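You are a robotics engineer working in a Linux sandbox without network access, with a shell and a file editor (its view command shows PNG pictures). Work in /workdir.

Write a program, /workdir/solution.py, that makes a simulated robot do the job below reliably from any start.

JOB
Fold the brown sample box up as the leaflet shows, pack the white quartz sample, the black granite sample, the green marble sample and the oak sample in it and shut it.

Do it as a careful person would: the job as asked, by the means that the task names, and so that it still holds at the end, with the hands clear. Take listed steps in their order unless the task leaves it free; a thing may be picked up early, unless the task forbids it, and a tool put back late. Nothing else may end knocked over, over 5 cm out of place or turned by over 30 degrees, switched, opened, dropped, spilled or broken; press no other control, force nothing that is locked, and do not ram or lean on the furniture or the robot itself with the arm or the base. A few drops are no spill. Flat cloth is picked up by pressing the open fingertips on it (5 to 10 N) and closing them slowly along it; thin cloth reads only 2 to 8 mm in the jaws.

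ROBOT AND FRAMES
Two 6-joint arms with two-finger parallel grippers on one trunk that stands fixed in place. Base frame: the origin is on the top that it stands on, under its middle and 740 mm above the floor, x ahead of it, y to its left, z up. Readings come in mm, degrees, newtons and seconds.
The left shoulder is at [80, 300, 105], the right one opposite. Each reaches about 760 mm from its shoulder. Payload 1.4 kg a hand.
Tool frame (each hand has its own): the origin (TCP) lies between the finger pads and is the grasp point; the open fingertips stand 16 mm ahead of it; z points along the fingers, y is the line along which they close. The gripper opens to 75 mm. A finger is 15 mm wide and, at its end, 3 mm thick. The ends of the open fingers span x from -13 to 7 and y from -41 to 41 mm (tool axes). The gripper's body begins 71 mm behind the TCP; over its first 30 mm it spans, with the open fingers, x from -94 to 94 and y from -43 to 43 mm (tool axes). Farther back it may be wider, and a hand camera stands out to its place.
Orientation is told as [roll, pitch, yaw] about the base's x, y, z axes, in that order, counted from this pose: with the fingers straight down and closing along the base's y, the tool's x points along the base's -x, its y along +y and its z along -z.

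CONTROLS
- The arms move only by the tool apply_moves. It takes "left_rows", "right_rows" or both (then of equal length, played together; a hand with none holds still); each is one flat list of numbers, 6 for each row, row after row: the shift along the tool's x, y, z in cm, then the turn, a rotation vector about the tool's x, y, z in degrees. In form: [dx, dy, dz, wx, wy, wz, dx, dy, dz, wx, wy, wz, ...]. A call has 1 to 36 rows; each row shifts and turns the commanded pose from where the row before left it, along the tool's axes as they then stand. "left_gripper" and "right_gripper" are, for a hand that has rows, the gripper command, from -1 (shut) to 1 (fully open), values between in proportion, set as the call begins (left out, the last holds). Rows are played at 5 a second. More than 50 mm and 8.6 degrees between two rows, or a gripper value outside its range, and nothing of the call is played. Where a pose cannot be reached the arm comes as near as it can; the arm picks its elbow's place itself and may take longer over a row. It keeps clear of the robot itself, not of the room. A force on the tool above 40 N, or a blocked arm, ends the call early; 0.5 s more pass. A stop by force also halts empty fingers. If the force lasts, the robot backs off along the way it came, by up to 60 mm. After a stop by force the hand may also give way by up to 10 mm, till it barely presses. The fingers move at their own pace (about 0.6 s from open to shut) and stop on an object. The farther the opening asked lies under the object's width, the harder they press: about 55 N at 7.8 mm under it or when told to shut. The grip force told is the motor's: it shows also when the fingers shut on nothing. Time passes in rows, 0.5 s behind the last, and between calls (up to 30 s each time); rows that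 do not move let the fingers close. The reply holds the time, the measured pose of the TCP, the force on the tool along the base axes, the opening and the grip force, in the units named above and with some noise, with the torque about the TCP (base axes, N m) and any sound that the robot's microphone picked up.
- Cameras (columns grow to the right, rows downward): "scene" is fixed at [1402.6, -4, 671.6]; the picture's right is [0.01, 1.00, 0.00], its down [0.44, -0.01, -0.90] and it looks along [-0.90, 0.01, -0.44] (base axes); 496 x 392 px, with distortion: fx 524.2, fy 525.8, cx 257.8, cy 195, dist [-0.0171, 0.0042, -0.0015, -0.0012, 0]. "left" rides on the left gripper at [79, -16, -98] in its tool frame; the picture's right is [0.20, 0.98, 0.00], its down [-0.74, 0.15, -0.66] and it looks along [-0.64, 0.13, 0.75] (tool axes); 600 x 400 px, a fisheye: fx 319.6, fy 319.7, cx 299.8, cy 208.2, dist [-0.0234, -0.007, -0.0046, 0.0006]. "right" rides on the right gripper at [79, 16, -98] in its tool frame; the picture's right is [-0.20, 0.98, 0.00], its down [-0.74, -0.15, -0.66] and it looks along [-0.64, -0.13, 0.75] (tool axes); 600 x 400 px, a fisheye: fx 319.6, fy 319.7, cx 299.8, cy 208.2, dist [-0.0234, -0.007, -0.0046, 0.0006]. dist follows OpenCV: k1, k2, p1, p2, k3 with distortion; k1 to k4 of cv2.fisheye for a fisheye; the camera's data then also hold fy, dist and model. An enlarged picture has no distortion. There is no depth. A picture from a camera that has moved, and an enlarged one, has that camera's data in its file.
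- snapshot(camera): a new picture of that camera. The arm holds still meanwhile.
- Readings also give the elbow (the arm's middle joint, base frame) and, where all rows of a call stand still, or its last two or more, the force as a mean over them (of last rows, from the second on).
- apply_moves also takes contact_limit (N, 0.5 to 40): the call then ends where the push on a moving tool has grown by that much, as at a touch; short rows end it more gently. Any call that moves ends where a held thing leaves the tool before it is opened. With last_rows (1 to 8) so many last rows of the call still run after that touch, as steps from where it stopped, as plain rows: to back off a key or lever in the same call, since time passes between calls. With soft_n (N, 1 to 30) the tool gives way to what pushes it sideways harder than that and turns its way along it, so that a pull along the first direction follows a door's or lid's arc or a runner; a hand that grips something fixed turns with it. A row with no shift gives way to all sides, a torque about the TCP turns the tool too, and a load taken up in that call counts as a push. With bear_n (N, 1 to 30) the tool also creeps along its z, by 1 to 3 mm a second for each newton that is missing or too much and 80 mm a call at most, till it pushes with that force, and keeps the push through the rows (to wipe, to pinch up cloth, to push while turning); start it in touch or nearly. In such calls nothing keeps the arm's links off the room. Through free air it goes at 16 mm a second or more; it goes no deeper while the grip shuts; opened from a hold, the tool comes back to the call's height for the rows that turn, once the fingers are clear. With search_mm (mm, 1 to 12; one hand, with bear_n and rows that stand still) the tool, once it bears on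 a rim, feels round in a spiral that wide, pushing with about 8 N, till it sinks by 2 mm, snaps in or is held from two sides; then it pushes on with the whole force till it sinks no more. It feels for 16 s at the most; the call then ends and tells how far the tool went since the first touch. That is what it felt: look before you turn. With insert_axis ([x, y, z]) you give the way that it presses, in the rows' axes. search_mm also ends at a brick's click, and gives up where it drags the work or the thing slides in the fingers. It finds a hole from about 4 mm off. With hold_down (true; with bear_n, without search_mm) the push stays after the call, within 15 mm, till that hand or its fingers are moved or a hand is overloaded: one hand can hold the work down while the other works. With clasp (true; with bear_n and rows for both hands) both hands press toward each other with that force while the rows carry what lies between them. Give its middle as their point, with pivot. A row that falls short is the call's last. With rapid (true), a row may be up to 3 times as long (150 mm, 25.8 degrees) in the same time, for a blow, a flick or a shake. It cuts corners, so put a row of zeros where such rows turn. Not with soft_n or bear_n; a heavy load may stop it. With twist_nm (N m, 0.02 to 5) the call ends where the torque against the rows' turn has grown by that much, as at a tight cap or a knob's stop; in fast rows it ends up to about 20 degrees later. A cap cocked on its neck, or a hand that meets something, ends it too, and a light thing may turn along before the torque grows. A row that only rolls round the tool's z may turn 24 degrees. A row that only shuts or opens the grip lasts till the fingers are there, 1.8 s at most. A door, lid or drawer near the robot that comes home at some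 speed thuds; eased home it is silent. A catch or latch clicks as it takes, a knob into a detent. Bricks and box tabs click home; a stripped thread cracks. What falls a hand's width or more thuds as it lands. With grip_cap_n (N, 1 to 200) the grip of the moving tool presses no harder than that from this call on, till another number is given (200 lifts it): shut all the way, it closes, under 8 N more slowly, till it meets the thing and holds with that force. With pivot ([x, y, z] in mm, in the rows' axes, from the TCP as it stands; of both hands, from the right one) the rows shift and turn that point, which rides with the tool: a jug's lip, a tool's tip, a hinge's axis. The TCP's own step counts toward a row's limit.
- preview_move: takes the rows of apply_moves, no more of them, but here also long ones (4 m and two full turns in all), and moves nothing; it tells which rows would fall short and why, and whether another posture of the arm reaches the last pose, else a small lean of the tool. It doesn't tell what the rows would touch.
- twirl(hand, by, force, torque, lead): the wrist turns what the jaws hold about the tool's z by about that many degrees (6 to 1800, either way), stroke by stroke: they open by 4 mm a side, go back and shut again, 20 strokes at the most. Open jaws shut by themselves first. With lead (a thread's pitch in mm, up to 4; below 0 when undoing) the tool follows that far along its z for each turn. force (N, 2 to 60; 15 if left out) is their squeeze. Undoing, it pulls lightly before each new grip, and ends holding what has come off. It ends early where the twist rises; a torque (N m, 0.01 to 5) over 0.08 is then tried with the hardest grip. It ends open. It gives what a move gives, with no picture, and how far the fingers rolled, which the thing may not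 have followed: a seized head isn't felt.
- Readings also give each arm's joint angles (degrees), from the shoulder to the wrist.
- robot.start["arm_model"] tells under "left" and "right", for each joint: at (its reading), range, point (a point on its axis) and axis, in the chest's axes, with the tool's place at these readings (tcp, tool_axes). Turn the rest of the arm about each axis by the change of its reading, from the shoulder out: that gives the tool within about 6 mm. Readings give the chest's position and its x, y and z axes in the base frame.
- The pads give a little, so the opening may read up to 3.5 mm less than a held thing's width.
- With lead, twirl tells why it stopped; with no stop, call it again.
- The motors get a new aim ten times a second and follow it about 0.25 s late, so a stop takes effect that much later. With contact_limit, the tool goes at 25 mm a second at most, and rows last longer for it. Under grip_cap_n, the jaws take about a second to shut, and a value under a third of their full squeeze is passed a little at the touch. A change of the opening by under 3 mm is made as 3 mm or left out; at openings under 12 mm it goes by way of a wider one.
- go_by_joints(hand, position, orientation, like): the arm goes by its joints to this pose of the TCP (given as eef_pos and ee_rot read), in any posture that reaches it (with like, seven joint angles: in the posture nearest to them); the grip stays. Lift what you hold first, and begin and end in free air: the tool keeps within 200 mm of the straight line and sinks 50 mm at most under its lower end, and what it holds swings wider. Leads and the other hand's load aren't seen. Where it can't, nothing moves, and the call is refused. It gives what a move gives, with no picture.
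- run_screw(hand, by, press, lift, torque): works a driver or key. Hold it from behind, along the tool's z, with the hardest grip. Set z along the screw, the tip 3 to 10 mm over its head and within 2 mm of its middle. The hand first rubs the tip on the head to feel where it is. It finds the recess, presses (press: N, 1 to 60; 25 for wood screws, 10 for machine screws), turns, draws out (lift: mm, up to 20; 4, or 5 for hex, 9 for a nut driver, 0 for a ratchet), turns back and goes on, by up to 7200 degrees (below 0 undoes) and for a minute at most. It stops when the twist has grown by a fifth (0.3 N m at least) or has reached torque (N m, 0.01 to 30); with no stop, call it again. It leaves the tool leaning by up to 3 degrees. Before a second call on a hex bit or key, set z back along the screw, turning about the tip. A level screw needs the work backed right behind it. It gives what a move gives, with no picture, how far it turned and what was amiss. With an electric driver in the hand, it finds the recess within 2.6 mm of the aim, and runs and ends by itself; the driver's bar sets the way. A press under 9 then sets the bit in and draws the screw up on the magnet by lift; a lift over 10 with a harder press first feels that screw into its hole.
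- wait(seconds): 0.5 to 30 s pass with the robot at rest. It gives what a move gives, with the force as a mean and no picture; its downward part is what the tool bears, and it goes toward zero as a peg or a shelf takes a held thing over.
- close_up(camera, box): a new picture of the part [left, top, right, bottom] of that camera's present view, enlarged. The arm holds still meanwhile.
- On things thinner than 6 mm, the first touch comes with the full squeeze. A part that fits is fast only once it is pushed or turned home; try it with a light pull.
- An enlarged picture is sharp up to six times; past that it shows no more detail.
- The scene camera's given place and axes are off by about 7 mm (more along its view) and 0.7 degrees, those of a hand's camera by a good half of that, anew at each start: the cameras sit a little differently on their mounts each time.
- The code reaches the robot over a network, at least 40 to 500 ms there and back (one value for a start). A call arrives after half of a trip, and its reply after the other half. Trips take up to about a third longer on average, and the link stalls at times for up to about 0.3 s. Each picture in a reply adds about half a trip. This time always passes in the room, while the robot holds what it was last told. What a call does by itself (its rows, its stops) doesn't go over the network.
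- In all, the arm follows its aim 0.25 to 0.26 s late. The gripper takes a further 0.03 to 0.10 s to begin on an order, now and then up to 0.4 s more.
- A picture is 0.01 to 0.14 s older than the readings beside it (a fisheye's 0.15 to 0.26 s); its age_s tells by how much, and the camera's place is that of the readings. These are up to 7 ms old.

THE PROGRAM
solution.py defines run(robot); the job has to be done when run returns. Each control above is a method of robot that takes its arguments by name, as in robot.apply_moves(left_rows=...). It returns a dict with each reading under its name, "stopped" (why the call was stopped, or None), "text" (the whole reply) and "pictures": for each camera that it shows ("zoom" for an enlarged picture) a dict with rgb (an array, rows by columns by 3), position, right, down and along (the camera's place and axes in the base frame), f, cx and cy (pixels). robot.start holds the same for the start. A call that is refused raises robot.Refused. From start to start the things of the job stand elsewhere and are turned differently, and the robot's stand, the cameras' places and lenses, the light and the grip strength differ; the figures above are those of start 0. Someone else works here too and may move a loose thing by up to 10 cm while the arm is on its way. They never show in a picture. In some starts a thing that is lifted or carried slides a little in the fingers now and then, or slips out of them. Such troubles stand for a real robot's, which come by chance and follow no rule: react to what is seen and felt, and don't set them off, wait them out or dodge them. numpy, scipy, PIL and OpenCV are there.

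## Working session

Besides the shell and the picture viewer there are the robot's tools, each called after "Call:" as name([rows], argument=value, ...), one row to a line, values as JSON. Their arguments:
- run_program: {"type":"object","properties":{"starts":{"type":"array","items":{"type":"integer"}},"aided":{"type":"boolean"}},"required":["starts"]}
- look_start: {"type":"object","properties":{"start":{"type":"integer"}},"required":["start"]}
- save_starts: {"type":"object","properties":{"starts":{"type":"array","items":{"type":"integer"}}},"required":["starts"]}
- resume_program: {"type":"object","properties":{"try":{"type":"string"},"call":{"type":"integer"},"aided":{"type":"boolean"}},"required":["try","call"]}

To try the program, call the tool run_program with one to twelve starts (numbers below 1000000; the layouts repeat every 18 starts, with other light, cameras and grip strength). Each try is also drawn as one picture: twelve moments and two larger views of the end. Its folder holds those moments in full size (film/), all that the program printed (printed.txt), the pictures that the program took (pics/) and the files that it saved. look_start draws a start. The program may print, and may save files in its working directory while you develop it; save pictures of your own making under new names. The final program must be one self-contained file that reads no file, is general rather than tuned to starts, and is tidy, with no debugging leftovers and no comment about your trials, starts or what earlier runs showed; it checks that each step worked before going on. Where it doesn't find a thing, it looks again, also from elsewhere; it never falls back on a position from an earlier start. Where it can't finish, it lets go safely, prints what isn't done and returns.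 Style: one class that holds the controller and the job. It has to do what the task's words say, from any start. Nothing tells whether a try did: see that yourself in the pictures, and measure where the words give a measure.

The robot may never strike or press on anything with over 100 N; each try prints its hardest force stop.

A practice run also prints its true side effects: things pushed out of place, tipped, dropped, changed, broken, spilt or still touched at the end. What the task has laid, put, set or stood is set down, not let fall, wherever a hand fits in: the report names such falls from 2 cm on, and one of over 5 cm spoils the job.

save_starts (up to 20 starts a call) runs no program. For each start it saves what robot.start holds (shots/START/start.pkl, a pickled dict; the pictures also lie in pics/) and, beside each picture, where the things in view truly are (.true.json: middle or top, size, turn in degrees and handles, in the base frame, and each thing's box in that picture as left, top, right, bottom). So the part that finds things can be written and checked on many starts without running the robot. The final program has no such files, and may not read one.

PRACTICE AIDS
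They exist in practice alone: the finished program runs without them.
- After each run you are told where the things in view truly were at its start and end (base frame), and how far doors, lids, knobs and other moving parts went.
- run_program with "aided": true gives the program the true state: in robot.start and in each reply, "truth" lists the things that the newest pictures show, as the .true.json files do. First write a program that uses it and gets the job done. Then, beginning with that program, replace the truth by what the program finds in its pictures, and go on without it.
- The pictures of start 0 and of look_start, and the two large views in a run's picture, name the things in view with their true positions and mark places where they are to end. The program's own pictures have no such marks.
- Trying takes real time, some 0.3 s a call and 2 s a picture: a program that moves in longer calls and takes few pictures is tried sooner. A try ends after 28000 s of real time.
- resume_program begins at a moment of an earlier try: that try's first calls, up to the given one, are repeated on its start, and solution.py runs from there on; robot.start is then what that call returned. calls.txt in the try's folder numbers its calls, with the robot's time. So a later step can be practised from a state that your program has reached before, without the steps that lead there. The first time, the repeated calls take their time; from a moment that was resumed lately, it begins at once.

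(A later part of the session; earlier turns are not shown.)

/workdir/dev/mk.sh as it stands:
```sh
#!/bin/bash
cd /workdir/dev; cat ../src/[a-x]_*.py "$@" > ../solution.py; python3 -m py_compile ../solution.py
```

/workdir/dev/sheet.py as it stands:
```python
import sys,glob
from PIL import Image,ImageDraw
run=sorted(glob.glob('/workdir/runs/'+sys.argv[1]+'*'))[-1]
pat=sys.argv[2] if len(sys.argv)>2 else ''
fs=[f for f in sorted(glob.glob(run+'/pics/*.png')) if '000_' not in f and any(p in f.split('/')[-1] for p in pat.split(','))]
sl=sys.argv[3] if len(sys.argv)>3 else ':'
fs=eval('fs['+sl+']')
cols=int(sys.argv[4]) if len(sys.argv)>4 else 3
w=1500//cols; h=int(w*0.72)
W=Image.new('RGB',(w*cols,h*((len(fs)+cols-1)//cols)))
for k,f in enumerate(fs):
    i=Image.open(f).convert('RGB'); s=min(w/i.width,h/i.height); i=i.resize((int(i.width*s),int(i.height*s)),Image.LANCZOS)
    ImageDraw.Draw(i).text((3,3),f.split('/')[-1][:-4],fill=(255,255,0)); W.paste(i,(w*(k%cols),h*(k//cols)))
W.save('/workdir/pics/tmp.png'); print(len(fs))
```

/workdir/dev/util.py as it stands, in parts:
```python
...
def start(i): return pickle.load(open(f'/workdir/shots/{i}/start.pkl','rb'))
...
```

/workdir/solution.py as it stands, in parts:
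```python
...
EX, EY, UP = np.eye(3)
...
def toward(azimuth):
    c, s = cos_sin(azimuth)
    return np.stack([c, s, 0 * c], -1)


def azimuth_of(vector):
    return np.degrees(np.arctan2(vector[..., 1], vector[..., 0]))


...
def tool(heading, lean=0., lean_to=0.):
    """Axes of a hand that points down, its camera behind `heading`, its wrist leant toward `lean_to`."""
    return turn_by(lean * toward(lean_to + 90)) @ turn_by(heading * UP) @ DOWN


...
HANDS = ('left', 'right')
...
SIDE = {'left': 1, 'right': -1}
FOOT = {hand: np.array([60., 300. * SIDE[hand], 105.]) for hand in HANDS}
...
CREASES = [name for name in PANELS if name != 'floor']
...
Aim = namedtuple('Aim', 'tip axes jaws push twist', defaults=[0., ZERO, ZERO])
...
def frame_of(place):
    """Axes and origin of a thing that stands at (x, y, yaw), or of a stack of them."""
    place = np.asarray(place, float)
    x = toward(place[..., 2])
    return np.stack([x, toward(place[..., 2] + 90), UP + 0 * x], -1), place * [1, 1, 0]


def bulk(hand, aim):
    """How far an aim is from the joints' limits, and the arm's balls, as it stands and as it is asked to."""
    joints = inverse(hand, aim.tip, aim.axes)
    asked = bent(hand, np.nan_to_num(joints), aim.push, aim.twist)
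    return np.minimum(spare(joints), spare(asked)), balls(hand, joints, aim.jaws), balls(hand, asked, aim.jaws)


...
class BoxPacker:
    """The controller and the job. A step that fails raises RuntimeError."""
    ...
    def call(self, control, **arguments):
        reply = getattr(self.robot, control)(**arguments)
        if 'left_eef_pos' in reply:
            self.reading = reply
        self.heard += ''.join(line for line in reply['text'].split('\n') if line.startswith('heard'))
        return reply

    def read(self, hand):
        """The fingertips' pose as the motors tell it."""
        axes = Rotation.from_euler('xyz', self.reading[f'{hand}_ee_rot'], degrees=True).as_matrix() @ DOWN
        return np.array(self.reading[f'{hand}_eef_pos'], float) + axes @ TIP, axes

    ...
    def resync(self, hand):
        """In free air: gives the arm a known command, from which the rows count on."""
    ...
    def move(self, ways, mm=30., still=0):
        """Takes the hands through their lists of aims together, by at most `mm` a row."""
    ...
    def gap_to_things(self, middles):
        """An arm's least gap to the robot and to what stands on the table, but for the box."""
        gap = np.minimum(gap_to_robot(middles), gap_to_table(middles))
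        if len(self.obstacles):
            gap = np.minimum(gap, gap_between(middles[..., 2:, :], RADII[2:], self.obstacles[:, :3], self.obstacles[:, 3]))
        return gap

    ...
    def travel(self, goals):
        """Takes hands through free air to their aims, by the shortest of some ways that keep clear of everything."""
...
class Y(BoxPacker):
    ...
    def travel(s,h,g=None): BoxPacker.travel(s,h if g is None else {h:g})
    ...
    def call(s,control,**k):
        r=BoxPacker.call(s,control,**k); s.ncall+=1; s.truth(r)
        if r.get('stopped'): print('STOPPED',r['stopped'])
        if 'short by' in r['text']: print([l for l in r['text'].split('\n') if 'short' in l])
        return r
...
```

View /workdir/pics/tmp.png

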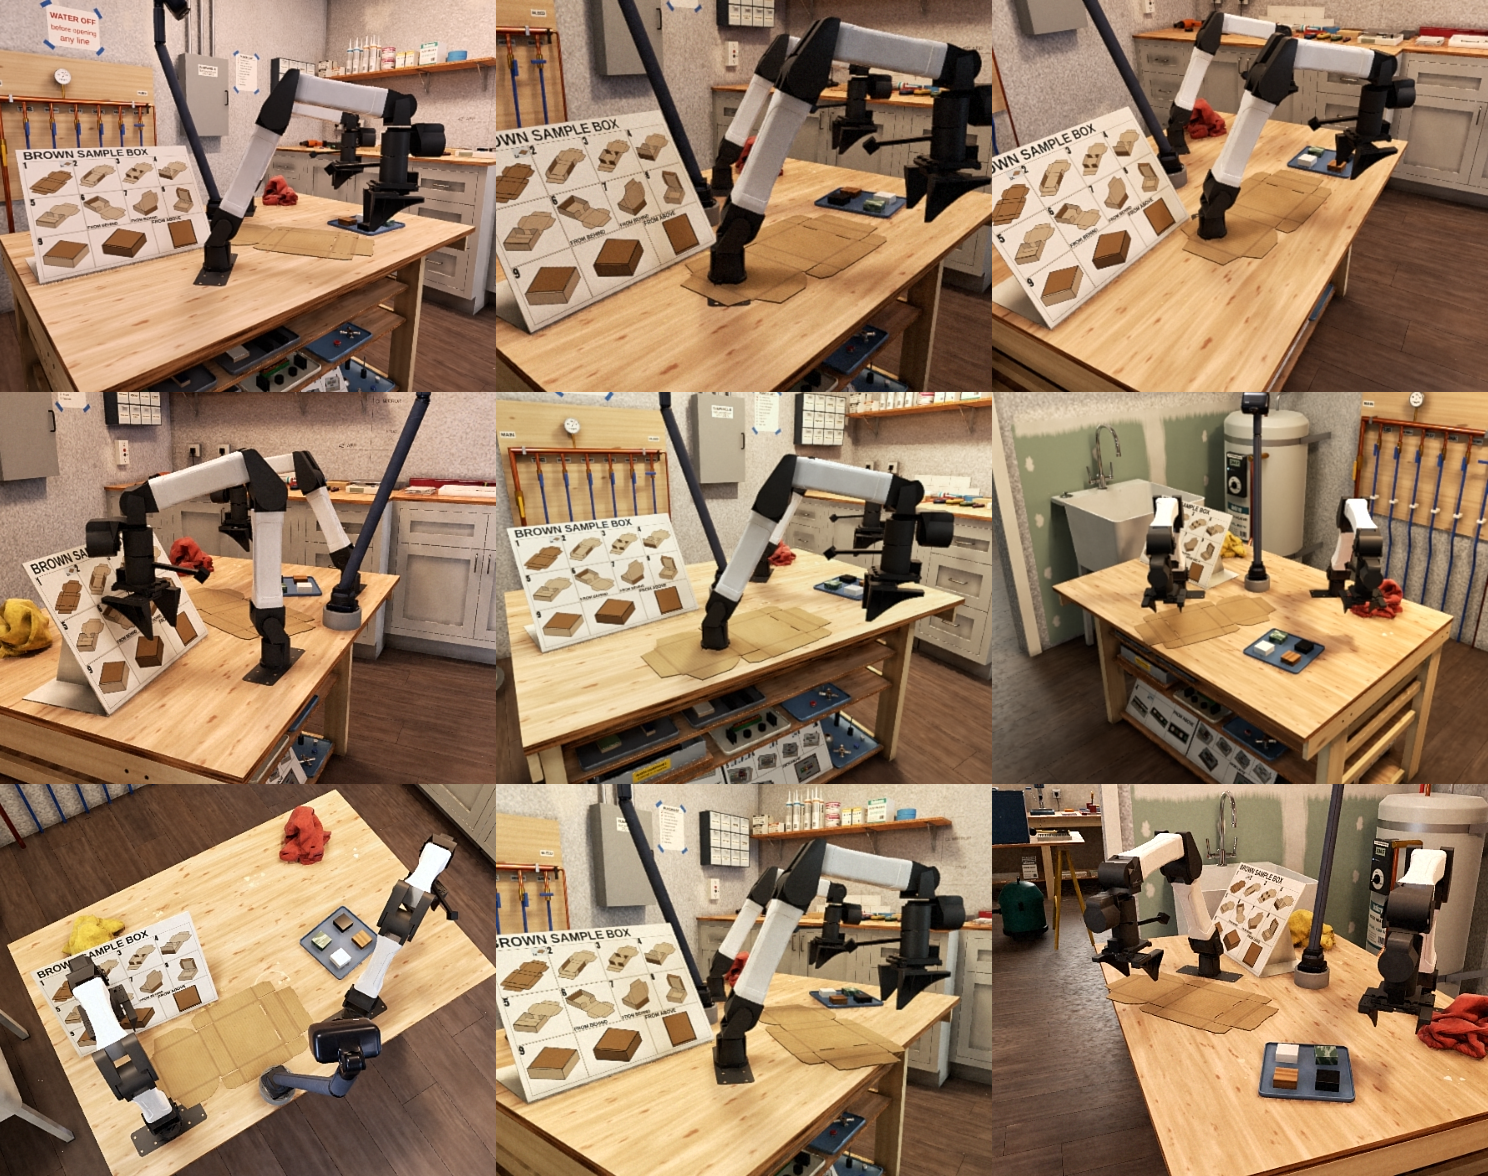

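```bash
cd /workdir; for r in 046 048 059; do echo == $r; cat runs/$r*/printed.txt | cut -c1-170 | grep -v "^\[" | head -90; done
```

```text
== 046
DO shift_box right {'way': -1, 'lean': 20, 'to': (350, -60, 80)} room 64
slid    r -23,-41,23 e-0,-1,0 F-0,0,0 op9 | LBE=74 RBE=68 | 349 -62 2 80 0 
DO fold_ear right {'sx': -1, 'sy': 1, 'flip': -1, 'first': 45, 'shut': 5, 'wait': 0} room 7
sweep   r -85,68,32 e3,-5,2 F-1,-0,-2 op55 | LBE=130 RBE=68 | 349 -62 2 80 0 
pinch   r -72,67,32 e-5,8,2 F1,-1,-1 op24 | LBE=139 RBE=68 | 349 -62 2 80 0 
pinch   r -77,65,32 e-2,8,2 F0,-1,-1 op6 | LBE=172 RBE=68 | 349 -62 2 80 0 
off     r -73,73,78 e0,1,-2 F-0,-0,1 op45 | LBE=91 RBE=68 | 349 -62 2 80 0 
DO fold_ear left {'sx': 1, 'sy': 1, 'flip': -1, 'first': 45, 'shut': 5, 'wait': 3} room 7
sweep   l 87,72,34 e-1,-2,4 F1,-1,-2 op55 | LBE=91 RBE=123 | 351 -60 2 80 0 
pinch   l 72,69,34 e5,10,4 F-1,-1,-2 op24 | LBE=91 RBE=135 | 351 -60 2 80 0 
pinch   l 76,68,34 e1,10,4 F-0,-1,-2 op5 | LBE=91 RBE=172 | 351 -60 2 80 0 
off     l 74,72,77 e1,-0,-3 F0,-0,1 op45 | LBE=91 RBE=100 | 351 -60 2 80 0 
MARK ears 210
DO raise_back left {'way': 1, 'lean': 35} room 50
grip    l 16,-74,24 e1,-1,2 F-0,0,-1 op9 | LBE=91 RBE=100 | 351 -60 2 80 0 
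tilt    l 15,-57,73 e0,-0,4 F-1,-1,-1 op9 | LBE=91 RBE=99 BW=17 | 345 -59 27 80 18 
tilt    l 14,-14,124 e-1,-0,6 F-1,-2,-2 op9 | LBE=90 RBE=99 BW=43 | 327 -57 55 80 44 
tilt    l 14,70,157 e-1,-3,8 F1,2,-0 op9 | LBE=90 RBE=98 BW=78 | 291 -54 78 79 80 
down    l 14,-74,24 e-1,-1,3 F-0,0,-1 op9 | LBE=90 RBE=98 BW=33 | 351 -62 2 80 0 
off     l 15,-73,72 e-0,0,-0 F-0,0,0 op36 | LBE=90 RBE=98 BW=33 | 350 -62 2 80 0 
DO shift_box left {'way': 1, 'lean': 35, 'to': (410, -70, 130)} room 51
slid    l 69,-101,27 e1,-5,4 F-0,0,-0 op9 | LBE=90 RBE=98 BW=33 | 415 -71 3 130 1 
MARK raised 232
DO fold_wing right {'sx': -1, 'rise': 50} room 24
at      r -97,205,84 e1,1,2 F-0,-3,-1 op40 | LBE=90 RBE=98 BW=33 | 415 -71 2 130 0 
grip    r -98,206,82 e-0,1,0 F0,-3,-1 op2 | LBE=90 RBE=98 BW=33 lid=-5 | 415 -71 2 130 0 
roll    r -93,164,123 e-2,3,-6 F0,0,2 op2 | LBE=90 RBE=98 BW=33 LLW=39 | 415 -71 2 129 0 
roll    r -75,156,130 e-3,2,-5 F1,1,2 op2 | LBE=90 RBE=98 BW=33 LLW=89 | 415 -71 2 130 0 
roll    r -61,160,128 e-6,1,-3 F1,1,2 op2 | LBE=90 RBE=98 BW=33 LLW=126 flap=-14 | 415 -71 2 130 1 
roll    r -64,159,138 e-15,-5,12 F2,-1,-2 op3 | LBE=90 RBE=98 BW=33 lid=5 LLW=132 flap=-14 | 426 -70 16 137 11 
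held    r -64,159,138 e-16,-6,13 F2,-1,-2 op3 | LBE=90 RBE=98 BW=33 lid=5 LLW=133 flap=-13 | 426 -69 17 138 12 
open    r -72,194,102 e-1,3,-2 F0,-2,-1 op24 | LBE=90 RBE=98 BW=33 lid=-3 LLW=78 | 412 -70 2 130 0 
off     r -70,251,140 e1,1,-1 F0,0,0 op24 | LBE=90 RBE=98 BW=33 lid=-3 LLW=78 | 412 -70 2 130 0 
DO fold_wing right {'sx': 1, 'rise': 50} room -34
== 048
DO shift_box left {'way': 1, 'lean': 35, 'to': (400, -40, 110)} room 51
slid    l 75,-101,22 e-3,-0,-1 F1,0,1 op9 |  | 398 -43 2 109 0 
DO raise_back left {'way': 1, 'lean': 50} room 14
grip    l 15,-74,24 e-0,-1,2 F-1,-0,-1 op9 |  | 398 -43 2 109 0 
tilt    l 14,-56,73 e-1,0,4 F-1,-1,-1 op9 | BW=14 | 393 -46 28 109 18 
tilt    l 12,-13,124 e-3,1,6 F-1,-1,-1 op9 | BW=42 | 376 -54 55 109 43 
tilt    l 13,101,154 e-2,2,7 F0,-0,-1 op9 | BW=88 lid=2 | 328 -73 80 108 90 
down    l 14,-74,24 e-1,-1,3 F-0,0,-1 op9 | BW=38 lid=2 | 398 -45 2 109 0 
off     l 14,-74,69 e-1,-1,-3 F1,0,1 op36 | BW=38 lid=2 | 398 -45 2 109 0 
DO shift_box left {'way': 1, 'lean': 20, 'to': (405, -25, 145)} room 52
slid    l 73,-61,21 e1,2,-2 F0,-0,1 op9 | BW=38 | 403 -25 2 145 0 
MARK raised 239
DO fold_wing right {'sx': -1, 'rise': 44, 'tau': 15, 'end': 142} room 40
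at      r -96,196,93 e-1,1,1 F0,-1,-1 op40 | BW=38 | 403 -25 2 145 0 
grip    r -95,196,92 e-0,1,-1 F0,-1,0 op2 | BW=38 lid=-5 | 403 -25 2 145 0 
roll    r -75,169,119 e-4,1,-3 F0,0,2 op2 | BW=38 lid=-3 LLW=89 | 403 -25 2 145 0 
roll    r -61,172,118 e-4,0,-0 F1,-0,1 op2 | BW=38 lid=-2 LLW=130 | 403 -25 2 145 0 
roll    r -58,175,116 e-4,1,0 F1,-0,1 op2 | BW=38 lid=-2 LLW=141 flap=-8 | 403 -25 2 145 0 
held    r -58,175,116 e-4,1,0 F1,-0,1 op2 | BW=38 lid=-2 LLW=141 flap=-8 | 403 -25 2 145 0 
open    r -75,183,109 e-4,2,-2 F1,-1,1 op24 | BW=38 lid=-3 LLW=84 | 402 -25 2 145 0 
off     r -72,215,153 e-1,-1,-1 F0,0,1 op24 | BW=38 lid=-3 LLW=84 | 402 -25 2 145 0 
DO fold_wing right {'sx': 1, 'rise': 44, 'tau': 15, 'end': 150} room 27
at      r 95,194,97 e0,1,2 F-2,-5,-2 op40 | BW=40 lid=-3 LLW=84 | 402 -25 2 145 0 
grip    r 95,194,96 e0,1,1 F-1,-3,-2 op2 | BW=40 LLW=84 | 402 -25 2 145 0 
roll    r 71,165,122 e-0,-2,-2 F1,1,2 op2 | BW=40 RLW=89 LLW=84 | 402 -25 2 145 0 
roll    r 55,169,119 e-2,-1,-0 F1,-0,0 op2 | BW=40 RLW=130 LLW=84 flap=-2 | 403 -27 2 146 0 
roll    r 49,178,114 e-3,4,-1 F2,-3,-1 op2 | BW=40 lid=-4 RLW=142 LLW=84 flap=-14 | 403 -26 3 146 1 
held    r 50,178,114 e-2,3,-1 F2,-3,-1 op2 | BW=40 lid=-4 RLW=143 LLW=84 flap=-13 | 403 -26 3 145 1 
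open    r 70,179,112 e-1,0,-1 F1,0,1 op24 | BW=40 lid=-3 RLW=85 LLW=84 | 403 -27 2 145 0 
off     r 71,212,157 e0,-0,-0 F-0,0,0 op24 | BW=40 lid=-3 RLW=85 LLW=84 | 403 -27 2 145 0 
MARK wings 280
DO fold_flap right {'way': -1, 'tau': 0, 'low': 4, 'end': 112} room 20
at      r 5,237,131 e0,-1,2 F-0,-0,-1 op40 | BW=40 lid=-3 RLW=85 LLW=84 | 403 -27 2 145 0 
grip    r 5,237,131 e-0,-1,2 F0,-1,-1 op2 | BW=40 RLW=85 LLW=84 flap=-2 | 403 -27 2 145 0 
roll    r 7,259,83 e2,1,2 F-0,0,-2 op2 | BW=40 RLW=85 LLW=84 flap=56 | 403 -26 2 145 0 
roll    r 9,267,49 e4,5,2 F-1,0,-1 op2 | BW=40 RLW=85 LLW=84 flap=92 | 403 -27 2 145 0 
roll    r 10,268,35 e5,7,5 F-1,0,-2 op2 | BW=40 RLW=85 LLW=84 flap=109 | 403 -27 2 145 0 
held    r 10,267,35 e5,7,5 F-1,0,-2 op2 | BW=40 RLW=85 LLW=84 flap=109 | 403 -26 2 145 0 
open    r 6,259,84 e1,1,2 F-0,-1,-2 op44 | BW=40 RLW=85 LLW=84 flap=58 | 403 -26 2 145 0 
off     r 7,248,173 e2,-1,-2 F-0,1,2 op44 | BW=22 RLW=85 LLW=84 flap=58 | 403 -26 2 145 0 
MARK flap 300
DO pinch_flap right {'way': -1, 'tau': 20} room -20
== 059
DO push_wing right {'sx': -1, 'head': 180, 'lean': 0, 'to': 0} room 42
push    r -55,206,22 e-3,1,0 F2,-0,-2 op0 | LS=91 RS=91 BW=11 RLW=84 LLW=142 flap=58 | 402 -28 17 145 11 
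push    r -49,206,5 e-4,1,-2 F0,-0,-5 op0 | LS=91 RS=91 BW=11 RLW=84 LLW=172 flap=58 | 402 -28 17 145 11 
off     r -82,206,60 e0,1,0 F0,-0,-0 op0 | LS=91 RS=91 BW=11 RLW=84 LLW=98 flap=58 | 402 -28 17 145 11 
(array([ 40., 110.,   2.]), array([-0.2,  0.2, -0.9]))
DO push_wing right {'sx': 1, 'head': 0, 'lean': 15, 'to': 0} room 23
push    r 58,205,20 e6,0,-2 F-4,-1,-3 op0 | LS=91 RS=91 BW=13 RLW=147 LLW=98 flap=58 | 402 -28 19 145 13 
push    r 53,205,7 e8,0,0 F-4,-1,-10 op0 | LS=91 RS=91 BW=13 RLW=172 LLW=98 flap=58 | 402 -28 19 145 13 
off     r 85,206,60 e3,1,-0 F-1,-1,-1 op0 | LS=91 RS=91 BW=13 RLW=99 LLW=98 flap=58 | 402 -28 19 145 13 
(array([-40., 110.,   2.]), array([-0.2,  0.2, -0.9]))
DO shift_box left {'way': 1, 'lean': 20, 'to': (385, -50, 115)} room 71
slid    l -23,-42,24 e-0,-1,1 F-0,0,-0 op9 | LS=91 RS=91 BW=15 RLW=99 LLW=98 flap=58 | 387 -48 3 116 1 
DO raise_back left {'way': 1, 'lean': 50} room 5
grip    l 14,-73,25 e-1,-0,3 F-1,0,-1 op9 | LS=91 RS=91 BW=15 RLW=99 LLW=98 flap=58 | 387 -49 2 116 0 
tilt    l 12,-57,72 e-3,-0,4 F-0,-0,-0 op9 | LS=91 RS=91 BW=19 RLW=99 LLW=98 flap=58 | 384 -52 26 116 19 
tilt    l 12,-14,124 e-3,0,6 F0,-0,-0 op9 | LS=91 RS=91 BW=44 RLW=99 LLW=98 flap=58 | 369 -62 55 116 44 
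tilt    l 14,100,153 e-1,1,7 F0,-0,-1 op9 | LS=91 RS=91 BW=88 RLW=99 LLW=98 flap=58 | 323 -86 79 116 90 
down    l 14,-73,25 e-1,0,4 F-1,-0,-1 op9 | LS=91 RS=91 BW=38 RLW=99 LLW=98 flap=58 | 387 -50 2 116 0 
off     l 16,-72,68 e1,1,-4 F1,0,1 op36 | LS=91 RS=91 BW=38 RLW=99 LLW=98 flap=58 | 387 -50 2 116 0 
DO shift_box left {'way': 1, 'lean': 20, 'to': (375, -25, 145)} room 71
slid    l 75,-56,23 e-1,0,-0 F0,-0,0 op9 | LS=91 RS=91 BW=38 RLW=99 LLW=98 flap=58 | 377 -28 2 145 0 
MARK raised 353
PACK white quartz sample left 1.6494430537042017 [1, 2, 24, np.float64(1.8831476845680672)]
44.3
put     l -28,32,12 e2,2,6 F-1,0,-2 op44 | LS=91 RS=91 BW=38 RLW=99 LLW=98 flap=58 | 376 -28 1 144 0 
PACK black granite sample left 12.889310670890687 [1, 3, 0, np.float64(4.296436890296896)]
44.3
put     l 30,30,11 e0,0,5 F-1,1,-2 op44 | LS=91 RS=91 BW=38 RLW=99 LLW=98 flap=58 | 376 -28 1 144 0 
PACK green marble sample left 15.215088002887292 [1, 2, 12, np.float64(5.738362667629097)]
44.3
put     l -27,-22,10 e3,0,4 F-1,-0,-1 op44 | LS=91 RS=91 BW=38 RLW=99 LLW=98 flap=58 | 376 -28 1 144 0 
PACK oak sample left 15.21508800288742 [1, 2, 12, np.float64(5.73836266762914)]
44.0
put     l 30,-19,23 e-0,3,16 F-2,0,-7 op44 | LS=91 RS=91 BW=38 RLW=99 LLW=98 flap=58 | 376 -28 1 144 0 
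MARK packed 391
43.22786408916474 right {'lean': 36}
under   r -0,229,105 e-0,0,2 F0,-2,-2 op0 | LS=91 RS=91 BW=38 RLW=99 LLW=98 flap=58 | 376 -28 2 144 0 
up      r 1,82,166 e1,3,-2 F0,-1,-0 op0 | LS=91 RS=91 BW=86 lid=5 RLW=99 LLW=98 flap=58 | 376 -28 2 144 0 
shut    r 2,31,139 e2,5,-3 F-0,-1,-1 op0 | LS=91 RS=91 BW=91 lid=28 RLW=99 LLW=98 flap=58 | 376 -28 2 144 0 
shut    r 2,3,117 e2,6,-2 F-0,-1,-1 op0 | LS=91 RS=91 BW=91 lid=48 RLW=99 LLW=98 flap=58 | 376 -27 2 144 0 
shut    r 2,-16,85 e2,5,-3 F-0,-1,-1 op0 | LS=91 RS=91 BW=91 lid=69 RLW=99 LLW=98 flap=58 | 376 -27 2 144 0 
MARK ajar 399
TUCK 43.086422409929575 [225, 50, -60, 30]
ready   r 1,-15,85 e2,5,-2 F-0,-1,-1 op0 | l 31,-97,104 e1,1,1 F-0,0,-0 op0 | LS=91 RS=91 BW=91 lid=69 RLW=99 LLW=98 flap=58 | 376 -27 2 144 0 
tuck    r 1,-16,85 e2,5,-2 F-0,-1,-1 op0 | l 31,-82,83 e1,0,-1 F-0,-0,0 op0 | LS=91 RS=91 BW=91 lid=69 RLW=99 LLW=98 flap=58 | 376 -27 2 144 0 
tuck    r 1,-16,85 e2,5,-2 F-0,-1,-1 op0 | l 31,-74,76 e1,2,-0 F-0,1,-1 op0 | LS=91 RS=91 BW=91 lid=73 RLW=99 LLW=98 flap=74 | 376 -27 2 144 0 
tuck    r 2,-14,84 e2,6,-3 F-0,-1,-1 op0 | l 33,-60,70 e3,4,-1 F-0,2,0 op0 | LS=91 RS=91 BW=91 lid=75 RLW=99 LLW=98 flap=95 | 375 -30 2 146 0 
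down    r 2,-17,74 e2,9,1 F0,-3,-4 op0 | l 33,-61,58 e3,6,1 F-0,3,0 op0 | LS=91 RS=91 BW=91 lid=80 RLW=99 LLW=98 flap=97 | 374 -31 2 147 0 
out     r 1,-19,67 e1,8,-2 F0,-2,-3 op0 | l 32,-94,64 e2,3,2 F-0,-0,-0 op0 | LS=91 RS=91 BW=91 lid=84 RLW=98 LLW=98 flap=92 | 374 -31 2 147 0 
press   r 2,-22,54 e2,6,-7 F-0,-2,-2 op0 | LS=91 RS=91 BW=91 lid=91 RLW=98 LLW=98 flap=89 | 374 -31 2 147 0 
press   r 1,-23,45 e1,6,-7 F-0,-1,-3 op0 | LS=91 RS=91 BW=91 lid=94 RLW=98 LLW=98 flap=85 | 374 -31 2 147 0 
press   r 1,-22,44 e1,7,-8 F-0,-1,-6 op0 | LS=91 RS=91 BW=91 lid=95 RLW=98 LLW=98 flap=85 | 374 -31 2 147 0 
off     r 0,-29,108 e0,-0,-3 F-0,1,1 op0 | LS=91 RS=91 BW=91 lid=95 RLW=98 LLW=98 flap=85 | 374 -31 2 147 0 
later   r 0,-29,110 e0,-0,-2 F-0,0,1 op0 | LS=91 RS=91 BW=91 lid=95 RLW=98 LLW=98 flap=85 | 374 -31 2 147 0 
```

```bash
cd /workdir; ls runs/009_start11/pics runs/007_start14/pics | head -60 | tr '\n' ' '; python3 dev/sheet.py 009_start11 left,right 0:6 3
```

```text
runs/007_start14/pics: 000_left.json 000_left.png 000_right.json 000_right.png 000_scene.json 000_scene.png 004_right.json 004_right.png 006_right.json 006_right.png 009_right.json 009_right.png 011_right.json 011_right.png 013_right.json 013_right.png 016_right.json 016_right.png 018_right.json 018_right.png 020_right.json 020_right.png 022_right.json 022_right.png 025_right.json 025_right.png  runs/009_start11/pics: 000_left.json 000_left.png 000_right.json 000_right.png 000_scene.json 000_scene.png 005_left.json 005_left.png 009_left.json 009_left.png 012_left.json 012_left.png 015_left.json 015_left.png 019_left.json 019_left.png 022_left.json 022_left.png 026_left.json 026_left.png 030_left.json 030_left.png 033_left.json 033_left.png 037_left.json 037_left.png 040_left.json 040_left.png 044_left.json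 044_left.png 047_left.json 6
```

View /workdir/pics/tmp.png

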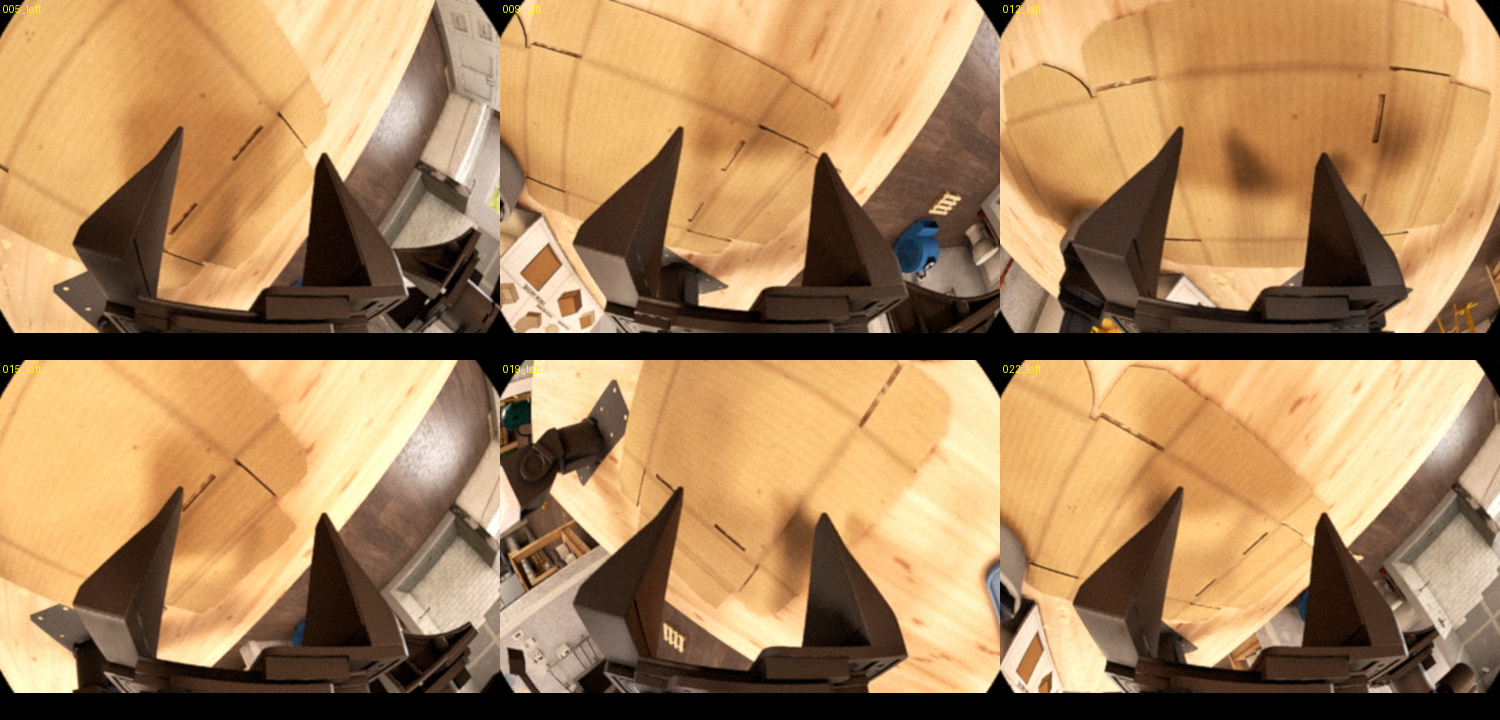

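```bash
cd /workdir
cat > dev/s1.py <<'E'

import pickle,zlib
CAMERA = {hand: np.array([82., -16. * SIDE[hand], -114.]) for hand in HANDS}
class S(BoxPacker):
    def __init__(s,robot):
        BoxPacker.__init__(s,robot); s.rehearsal=None; s.holding=None; s.obstacles=np.zeros((0,4)); s.things={}; s.log=[]
        s.angles={k:0 for k in CREASES}; s.truth(robot.start); b=s.things['box']; s.place=np.array([*b['centre'][:2],b['yaw']],float)
    def truth(s,r):
        t=r.get('truth')
        if t:
            for x in (t['things'] if isinstance(t, dict) else t): s.things[x['name'].replace('brown sample box', '').strip() or 'box'] = x
    def keep(s,tag,r):
        s.truth(r); pic=dict(next(iter(r['pictures'].values()))); pic['rgb']=cv2.imencode('.png',pic['rgb'])[1].tobytes()
        s.log.append(dict(tag=tag,pic=pic,reading={k:v for k,v in s.reading.items() if k not in('pictures','truth')},things=dict(s.things)))
    def views(s,hand,point,turn):
        az=azimuth_of(point-FOOT[hand]); best=[]
        for lean,t,D in product((0,12,25,38),(turn,turn*.6,turn*.3),(260,230)):
            R=tool(az+t,lean,az+180); a=Aim(point-R@(CAMERA[hand]+D*np.array([-.42,0,.91])),R,75.)
            r,m,_=bulk(hand,a); best.append((min(r*3,s.gap_to_things(m),30)+abs(t)/10-lean/10+D/30-1000*(a.tip[2]<50),a))
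        return max(best,key=lambda b:b[0])
def run(robot):
    d=S(robot); c=robot.start['pictures']['scene']
    P=np.array([(x,y,0) for x,y in ((-80,-100),(0,-480),(300,-480),(560,-100),(560,200),(0,300))])-c['position']
    z=P@c['along']; u=c['cx']+c['f']*(P@c['right'])/z; v=c['cy']+c['f']*(P@c['down'])/z
    box=[max(0,u.min()),max(0,v.min()),min(495,u.max()),min(391,v.max())]; print(box)
    d.keep('scene',d.call('close_up',camera='scene',box=[float(b) for b in box]))
    for h in HANDS: d.resync(h)
    def high(h,az): az*=-SIDE[h]; return Aim(FOOT[h]*[1,1,0]+250*toward(az)+240*UP,tool(az,22,az+180),75.)
    for l,r in ((0,0),(55,-10),(-10,55)):
        d.move({'left':[high('left',l)],'right':[high('right',r)]},mm=40,still=1)
        for h,a in (('left',l),('right',r)):
            if a>=0: d.keep('survey '+h,d.call('snapshot',camera=h))
    d.move({'left':[high('left',-25)],'right':[high('right',-25)]},mm=40)
    B,o=frame_of(d.place)
    for h in HANDS:
        for p,t in (((0,20,0),0),((0,-30,0),70),((0,60,0),-70)):
            room,a=d.views(h,o+B@p,t); print(h,t,round(room),a.tip.round())
            if room<15: continue
            d.travel({h:a}); d.move({h:[a]}); d.keep('view '+h,d.call('snapshot',camera=h))
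        d.travel({h:high(h,-25)})
    pickle.dump(d.log,open('log.pkl','wb'))
E
cat > dev/mock.py <<'E'
# dry run of solution.py on a perfect robot (no physics): mock.py [func] [start]
import sys,pickle,json,copy,numpy as np,os,io,contextlib
from scipy.spatial.transform import Rotation as Ro
sys.path.insert(0,'/workdir/dev'); from util import truth
D=np.diag([-1.,1,-1])
class M:
    class Refused(Exception): pass
    def __init__(s,n):
        s.start=pickle.load(open(f'/workdir/shots/{n}/start.pkl','rb')); s.r={k:v for k,v in s.start.items() if k!='pictures'}; s.r['text']=''; s.r['stopped']=None
        s.start['truth']=list(truth(n).values()); s.pics=s.start['pictures']; s.n=n
    def out(s): s.r['time_s']+=1; return copy.deepcopy(s.r)
    def go_by_joints(s,hand,position,orientation): s.r[hand+'_eef_pos']=position; s.r[hand+'_ee_rot']=orientation; return s.out()
    def apply_moves(s,**k):
        for h in('left','right'):
            if h+'_gripper' in k: s.r[h+'_opening']=(k[h+'_gripper']+1)*37.5; assert h+'_rows' in k
            if h+'_rows' in k:
                p=np.array(s.r[h+'_eef_pos'],float); R=Ro.from_euler('xyz',s.r[h+'_ee_rot'],degrees=True).as_matrix()@D
                rows=np.reshape(k[h+'_rows'],(-1,6)); assert len(rows)<=36
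                for w in rows:
                    assert np.linalg.norm(w[:3])<5 and np.linalg.norm(w[3:])<8.6
                    p=p+R@w[:3]*10; R=R@Ro.from_rotvec(np.radians(w[3:])).as_matrix()
                s.r[h+'_eef_pos']=list(p); s.r[h+'_ee_rot']=list(Ro.from_matrix(R@D).as_euler('xyz',degrees=True))
        s.r['time_s']+=len(rows)/5
        return s.out()
    def wait(s,seconds): s.r['time_s']+=seconds; return s.out()
    def snapshot(s,camera): return dict(s.out(),pictures={camera:s.pics[camera]})
    def close_up(s,camera,box): return dict(s.out(),pictures={'zoom':s.pics[camera]})
os.makedirs('/tmp/mock',exist_ok=True); os.chdir('/tmp/mock')
g={}; exec(compile(open('/workdir/solution.py').read(),'solution.py','exec'),g)
g['MOCK']=True
for n in (eval('['+sys.argv[2]+']') if len(sys.argv)>2 else [6]):
    m=M(n); print('--- start',n)
    if g.get('STATE'):
        st=pickle.loads(bytes.fromhex(g['STATE']))
        for h,(p,R) in st['sent'].items(): m.go_by_joints(h,list(p-R@g['TIP']),list(Ro.from_matrix(R@D).as_euler('xyz',degrees=True)))
        m.start=m.out()
    g[sys.argv[1] if len(sys.argv)>1 else 'run'](m); print('time %.0f'%m.r['time_s'])
E
cd dev; ./mk.sh s1.py; python3 mock.py run '*range(18)' 2>&1 | tr '\n' '|' | sed 's/---/\n/g' | sed 's/np.float64//g' | cut -c1-400
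```

```text
 start 0|[(57.92196416543132), (178.6894759270504), (354.739665539243), (310.49424520535234)]|left 0 38 [177.   9.  95.]|left 70 45 [187. -30.  95.]|left -70 45 [161.  15.  95.]|right 0 38 [177. -29.  95.]|right 70 45 [223. -46.  95.]|right -70 43 [102. -48. 101.]|time 64|
 start 1|[(165.31563917812423), (215.5338318176105), (408.8796774905043), (315.2716232035342)]|left 0 37 [250. -15. 114.]|left 70 44 [265. -51. 115.]|left -70 44 [242. -28. 121.]|right 0 38 [263. -90.  95.]|right 70 45 [329. -90.  95.]|right -70 45 [204. -71.  95.]|time 63|
 start 2|[(166.20961333045653), (192.02654470175472), (456.03153601603117), (341.281443630582)]|left 0 37 [ 218. -104.  114.]|left 70 44 [216. -86. 115.]|left -70 43 [ 210. -134.  114.]|right 0 38 [ 220. -180.   95.]|right 70 45 [ 275. -130.   95.]|right -70 45 [ 172. -194.   95.]|time 64|
 start 3|[(154.01519164926353), (146.6016653434626), (368.568696043406), (291.59003975608124)]|left 0 36 [ 225. -121.  100.]|left 70 44 [ 234. -129.  115.]|left -70 43 [ 222. -171.  114.]|right 0 38 [ 230. -219.   95.]|right 70 45 [ 291. -176.   95.]|right -70 44 [ 183. -226.   95.]|time 63|
 start 4|[(137.97142887411377), (158.39305086946183), (365.7705460121023), (311.4821226903875)]|left 0 37 [245.  10. 114.]|left 70 44 [246. -50. 115.]|left -70 45 [254. -12.  95.]|right 0 38 [261. -65.  95.]|right 70 45 [309. -89.  95.]|right -70 45 [215. -25.  95.]|time 62|
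 start 5|[(120.51126119518761), (181.10862967082338), (382.974764143124), (279.286471977736)]|left 0 38 [266.  56.  95.]|left 70 45 [199.  68.  95.]|left -70 44 [309.  53. 121.]|right 0 37 [249. -18. 114.]|right 70 44 [237.  25. 121.]|right -70 44 [253. -10. 115.]|time 63|
 start 6|[(3.3300847083285987), (212.01482378755858), (403.8940338961626), (373.14443757111167)]|left 0 37 [215. -30. 114.]|left 70 44 [227. -64. 115.]|left -70 44 [205. -44. 121.]|right 0 38 [ 224. -105.   95.]|right 70 45 [ 288. -106.   95.]|right -70 45 [165. -86.  95.]|time 63|
 start 7|[(165.4793136098371), (173.62113629177264), (421.00675864619086), (295.62387139762905)]|left 0 36 [ 148. -132.  100.]|left 70 44 [ 146. -129.  115.]|left -70 39 [ 142. -177.  107.]|right 0 -3 [ 138. -241.  123.]|right 70 45 [ 199. -178.   95.]|right -70 -3 [ 101. -266.  123.]|time 56|
 start 8|[(135.78684714505295), (185.30444648368473), (352.3615260034459), (276.49749970003165)]|left 0 36 [ 257. -143.  100.]|left 70 43 [ 247. -204.  101.]|left -70 43 [ 264. -130.  114.]|right 0 38 [ 263. -240.   95.]|right 70 45 [ 307. -282.   95.]|right -70 45 [ 230. -188.   95.]|time 62|
 start 9|[(169.7191048791983), (206.30363191264647), (349.01833926317727), (261.422464206305)]|left 0 37 [286. -21. 114.]|left 70 44 [273. -90. 115.]|left -70 44 [304.  -2. 121.]|right 0 38 [301. -96.  95.]|right 70 45 [ 335. -132.   95.]|right -70 45 [270. -45.  95.]|time 61|
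 start 10|[(91.89825153258042), (215.0198629417826), (406.6966042661472), (296.87048815100894)]|left 0 37 [239. -90. 114.]|left 70 44 [207. -58. 115.]|left -70 43 [ 255. -129.  114.]|right 0 38 [ 243. -166.   95.]|right 70 45 [267. -99.  95.]|right -70 45 [ 222. -188.   95.]|time 64|
 start 11|[(20.350136844724716), (156.8117626664569), (417.71603380637555), 391]|left 0 37 [164. -37. 114.]|left 70 44 [155. -92. 115.]|left -70 44 [166. -31. 121.]|right 0 38 [ 169. -111.   95.]|right 70 45 [ 209. -137.   95.]|right -70 44 [106. -98. 115.]|time 64|
 start 12|[(134.5696023245552), (185.68416046330572), (363.98537508686695), (336.0085072454259)]|left 0 37 [160. -37. 114.]|left 70 44 [160. -84. 115.]|left -70 44 [154. -40. 121.]|right 0 38 [ 165. -112.   95.]|right 70 45 [ 216. -129.   95.]|right -70 45 [114. -82.  95.]|time 64|
 start 13|[(125.40524355027259), (137.52280721545256), (419.63434443023766), (364.58944069503)]|left 0 38 [185.  26.  95.]|left 70 45 [158. -26.  95.]|left -70 45 [199.  46.  95.]|right 0 38 [185. -12.  95.]|right 70 45 [194. -41.  95.]|right -70 45 [163.  31.  95.]|time 66|
 start 14|[(172.28941941518354), (211.66550339625218), (418.47595155503546), (322.82312448630444)]|left 0 36 [279. -90. 100.]|left 70 43 [ 258. -157.  101.]|left -70 44 [310. -94. 121.]|right 0 38 [ 295. -186.   95.]|right 70 45 [ 324. -229.   95.]|right -70 45 [ 272. -131.   95.]|time 62|
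 start 15|[(189.94958816846142), (133.3406016058654), (365.8306769500375), (322.4570144375986)]|left 0 37 [179.  -2. 114.]|left 70 44 [173. -58. 115.]|left -70 45 [179. -28.  95.]|right 0 38 [188. -77.  95.]|right 70 45 [ 231. -101.   95.]|right -70 44 [122. -64. 115.]|time 63|
 start 16|[(219.1632932370614), (201.78358546556953), (460.7427744374469), (315.5699362056964)]|left 0 37 [184. -54. 114.]|left 70 44 [ 173. -112.  115.]|left -70 44 [188. -46. 121.]|right 0 38 [ 189. -129.   95.]|right 70 45 [ 228. -159.   95.]|right -70 45 [148. -88.  95.]|time 63|
 start 17|[(121.2998759573147), (177.81321077211118), (429.45304993063206), (321.1092973212891)]|left 0 36 [ 245. -146.  100.]|left 70 44 [ 225. -136.  115.]|left -70 43 [ 266. -208.  114.]|right 0 38 [ 249. -243.   95.]|right 70 45 [ 281. -184.   95.]|right -70 45 [ 230. -258.   95.]|time 65|
```

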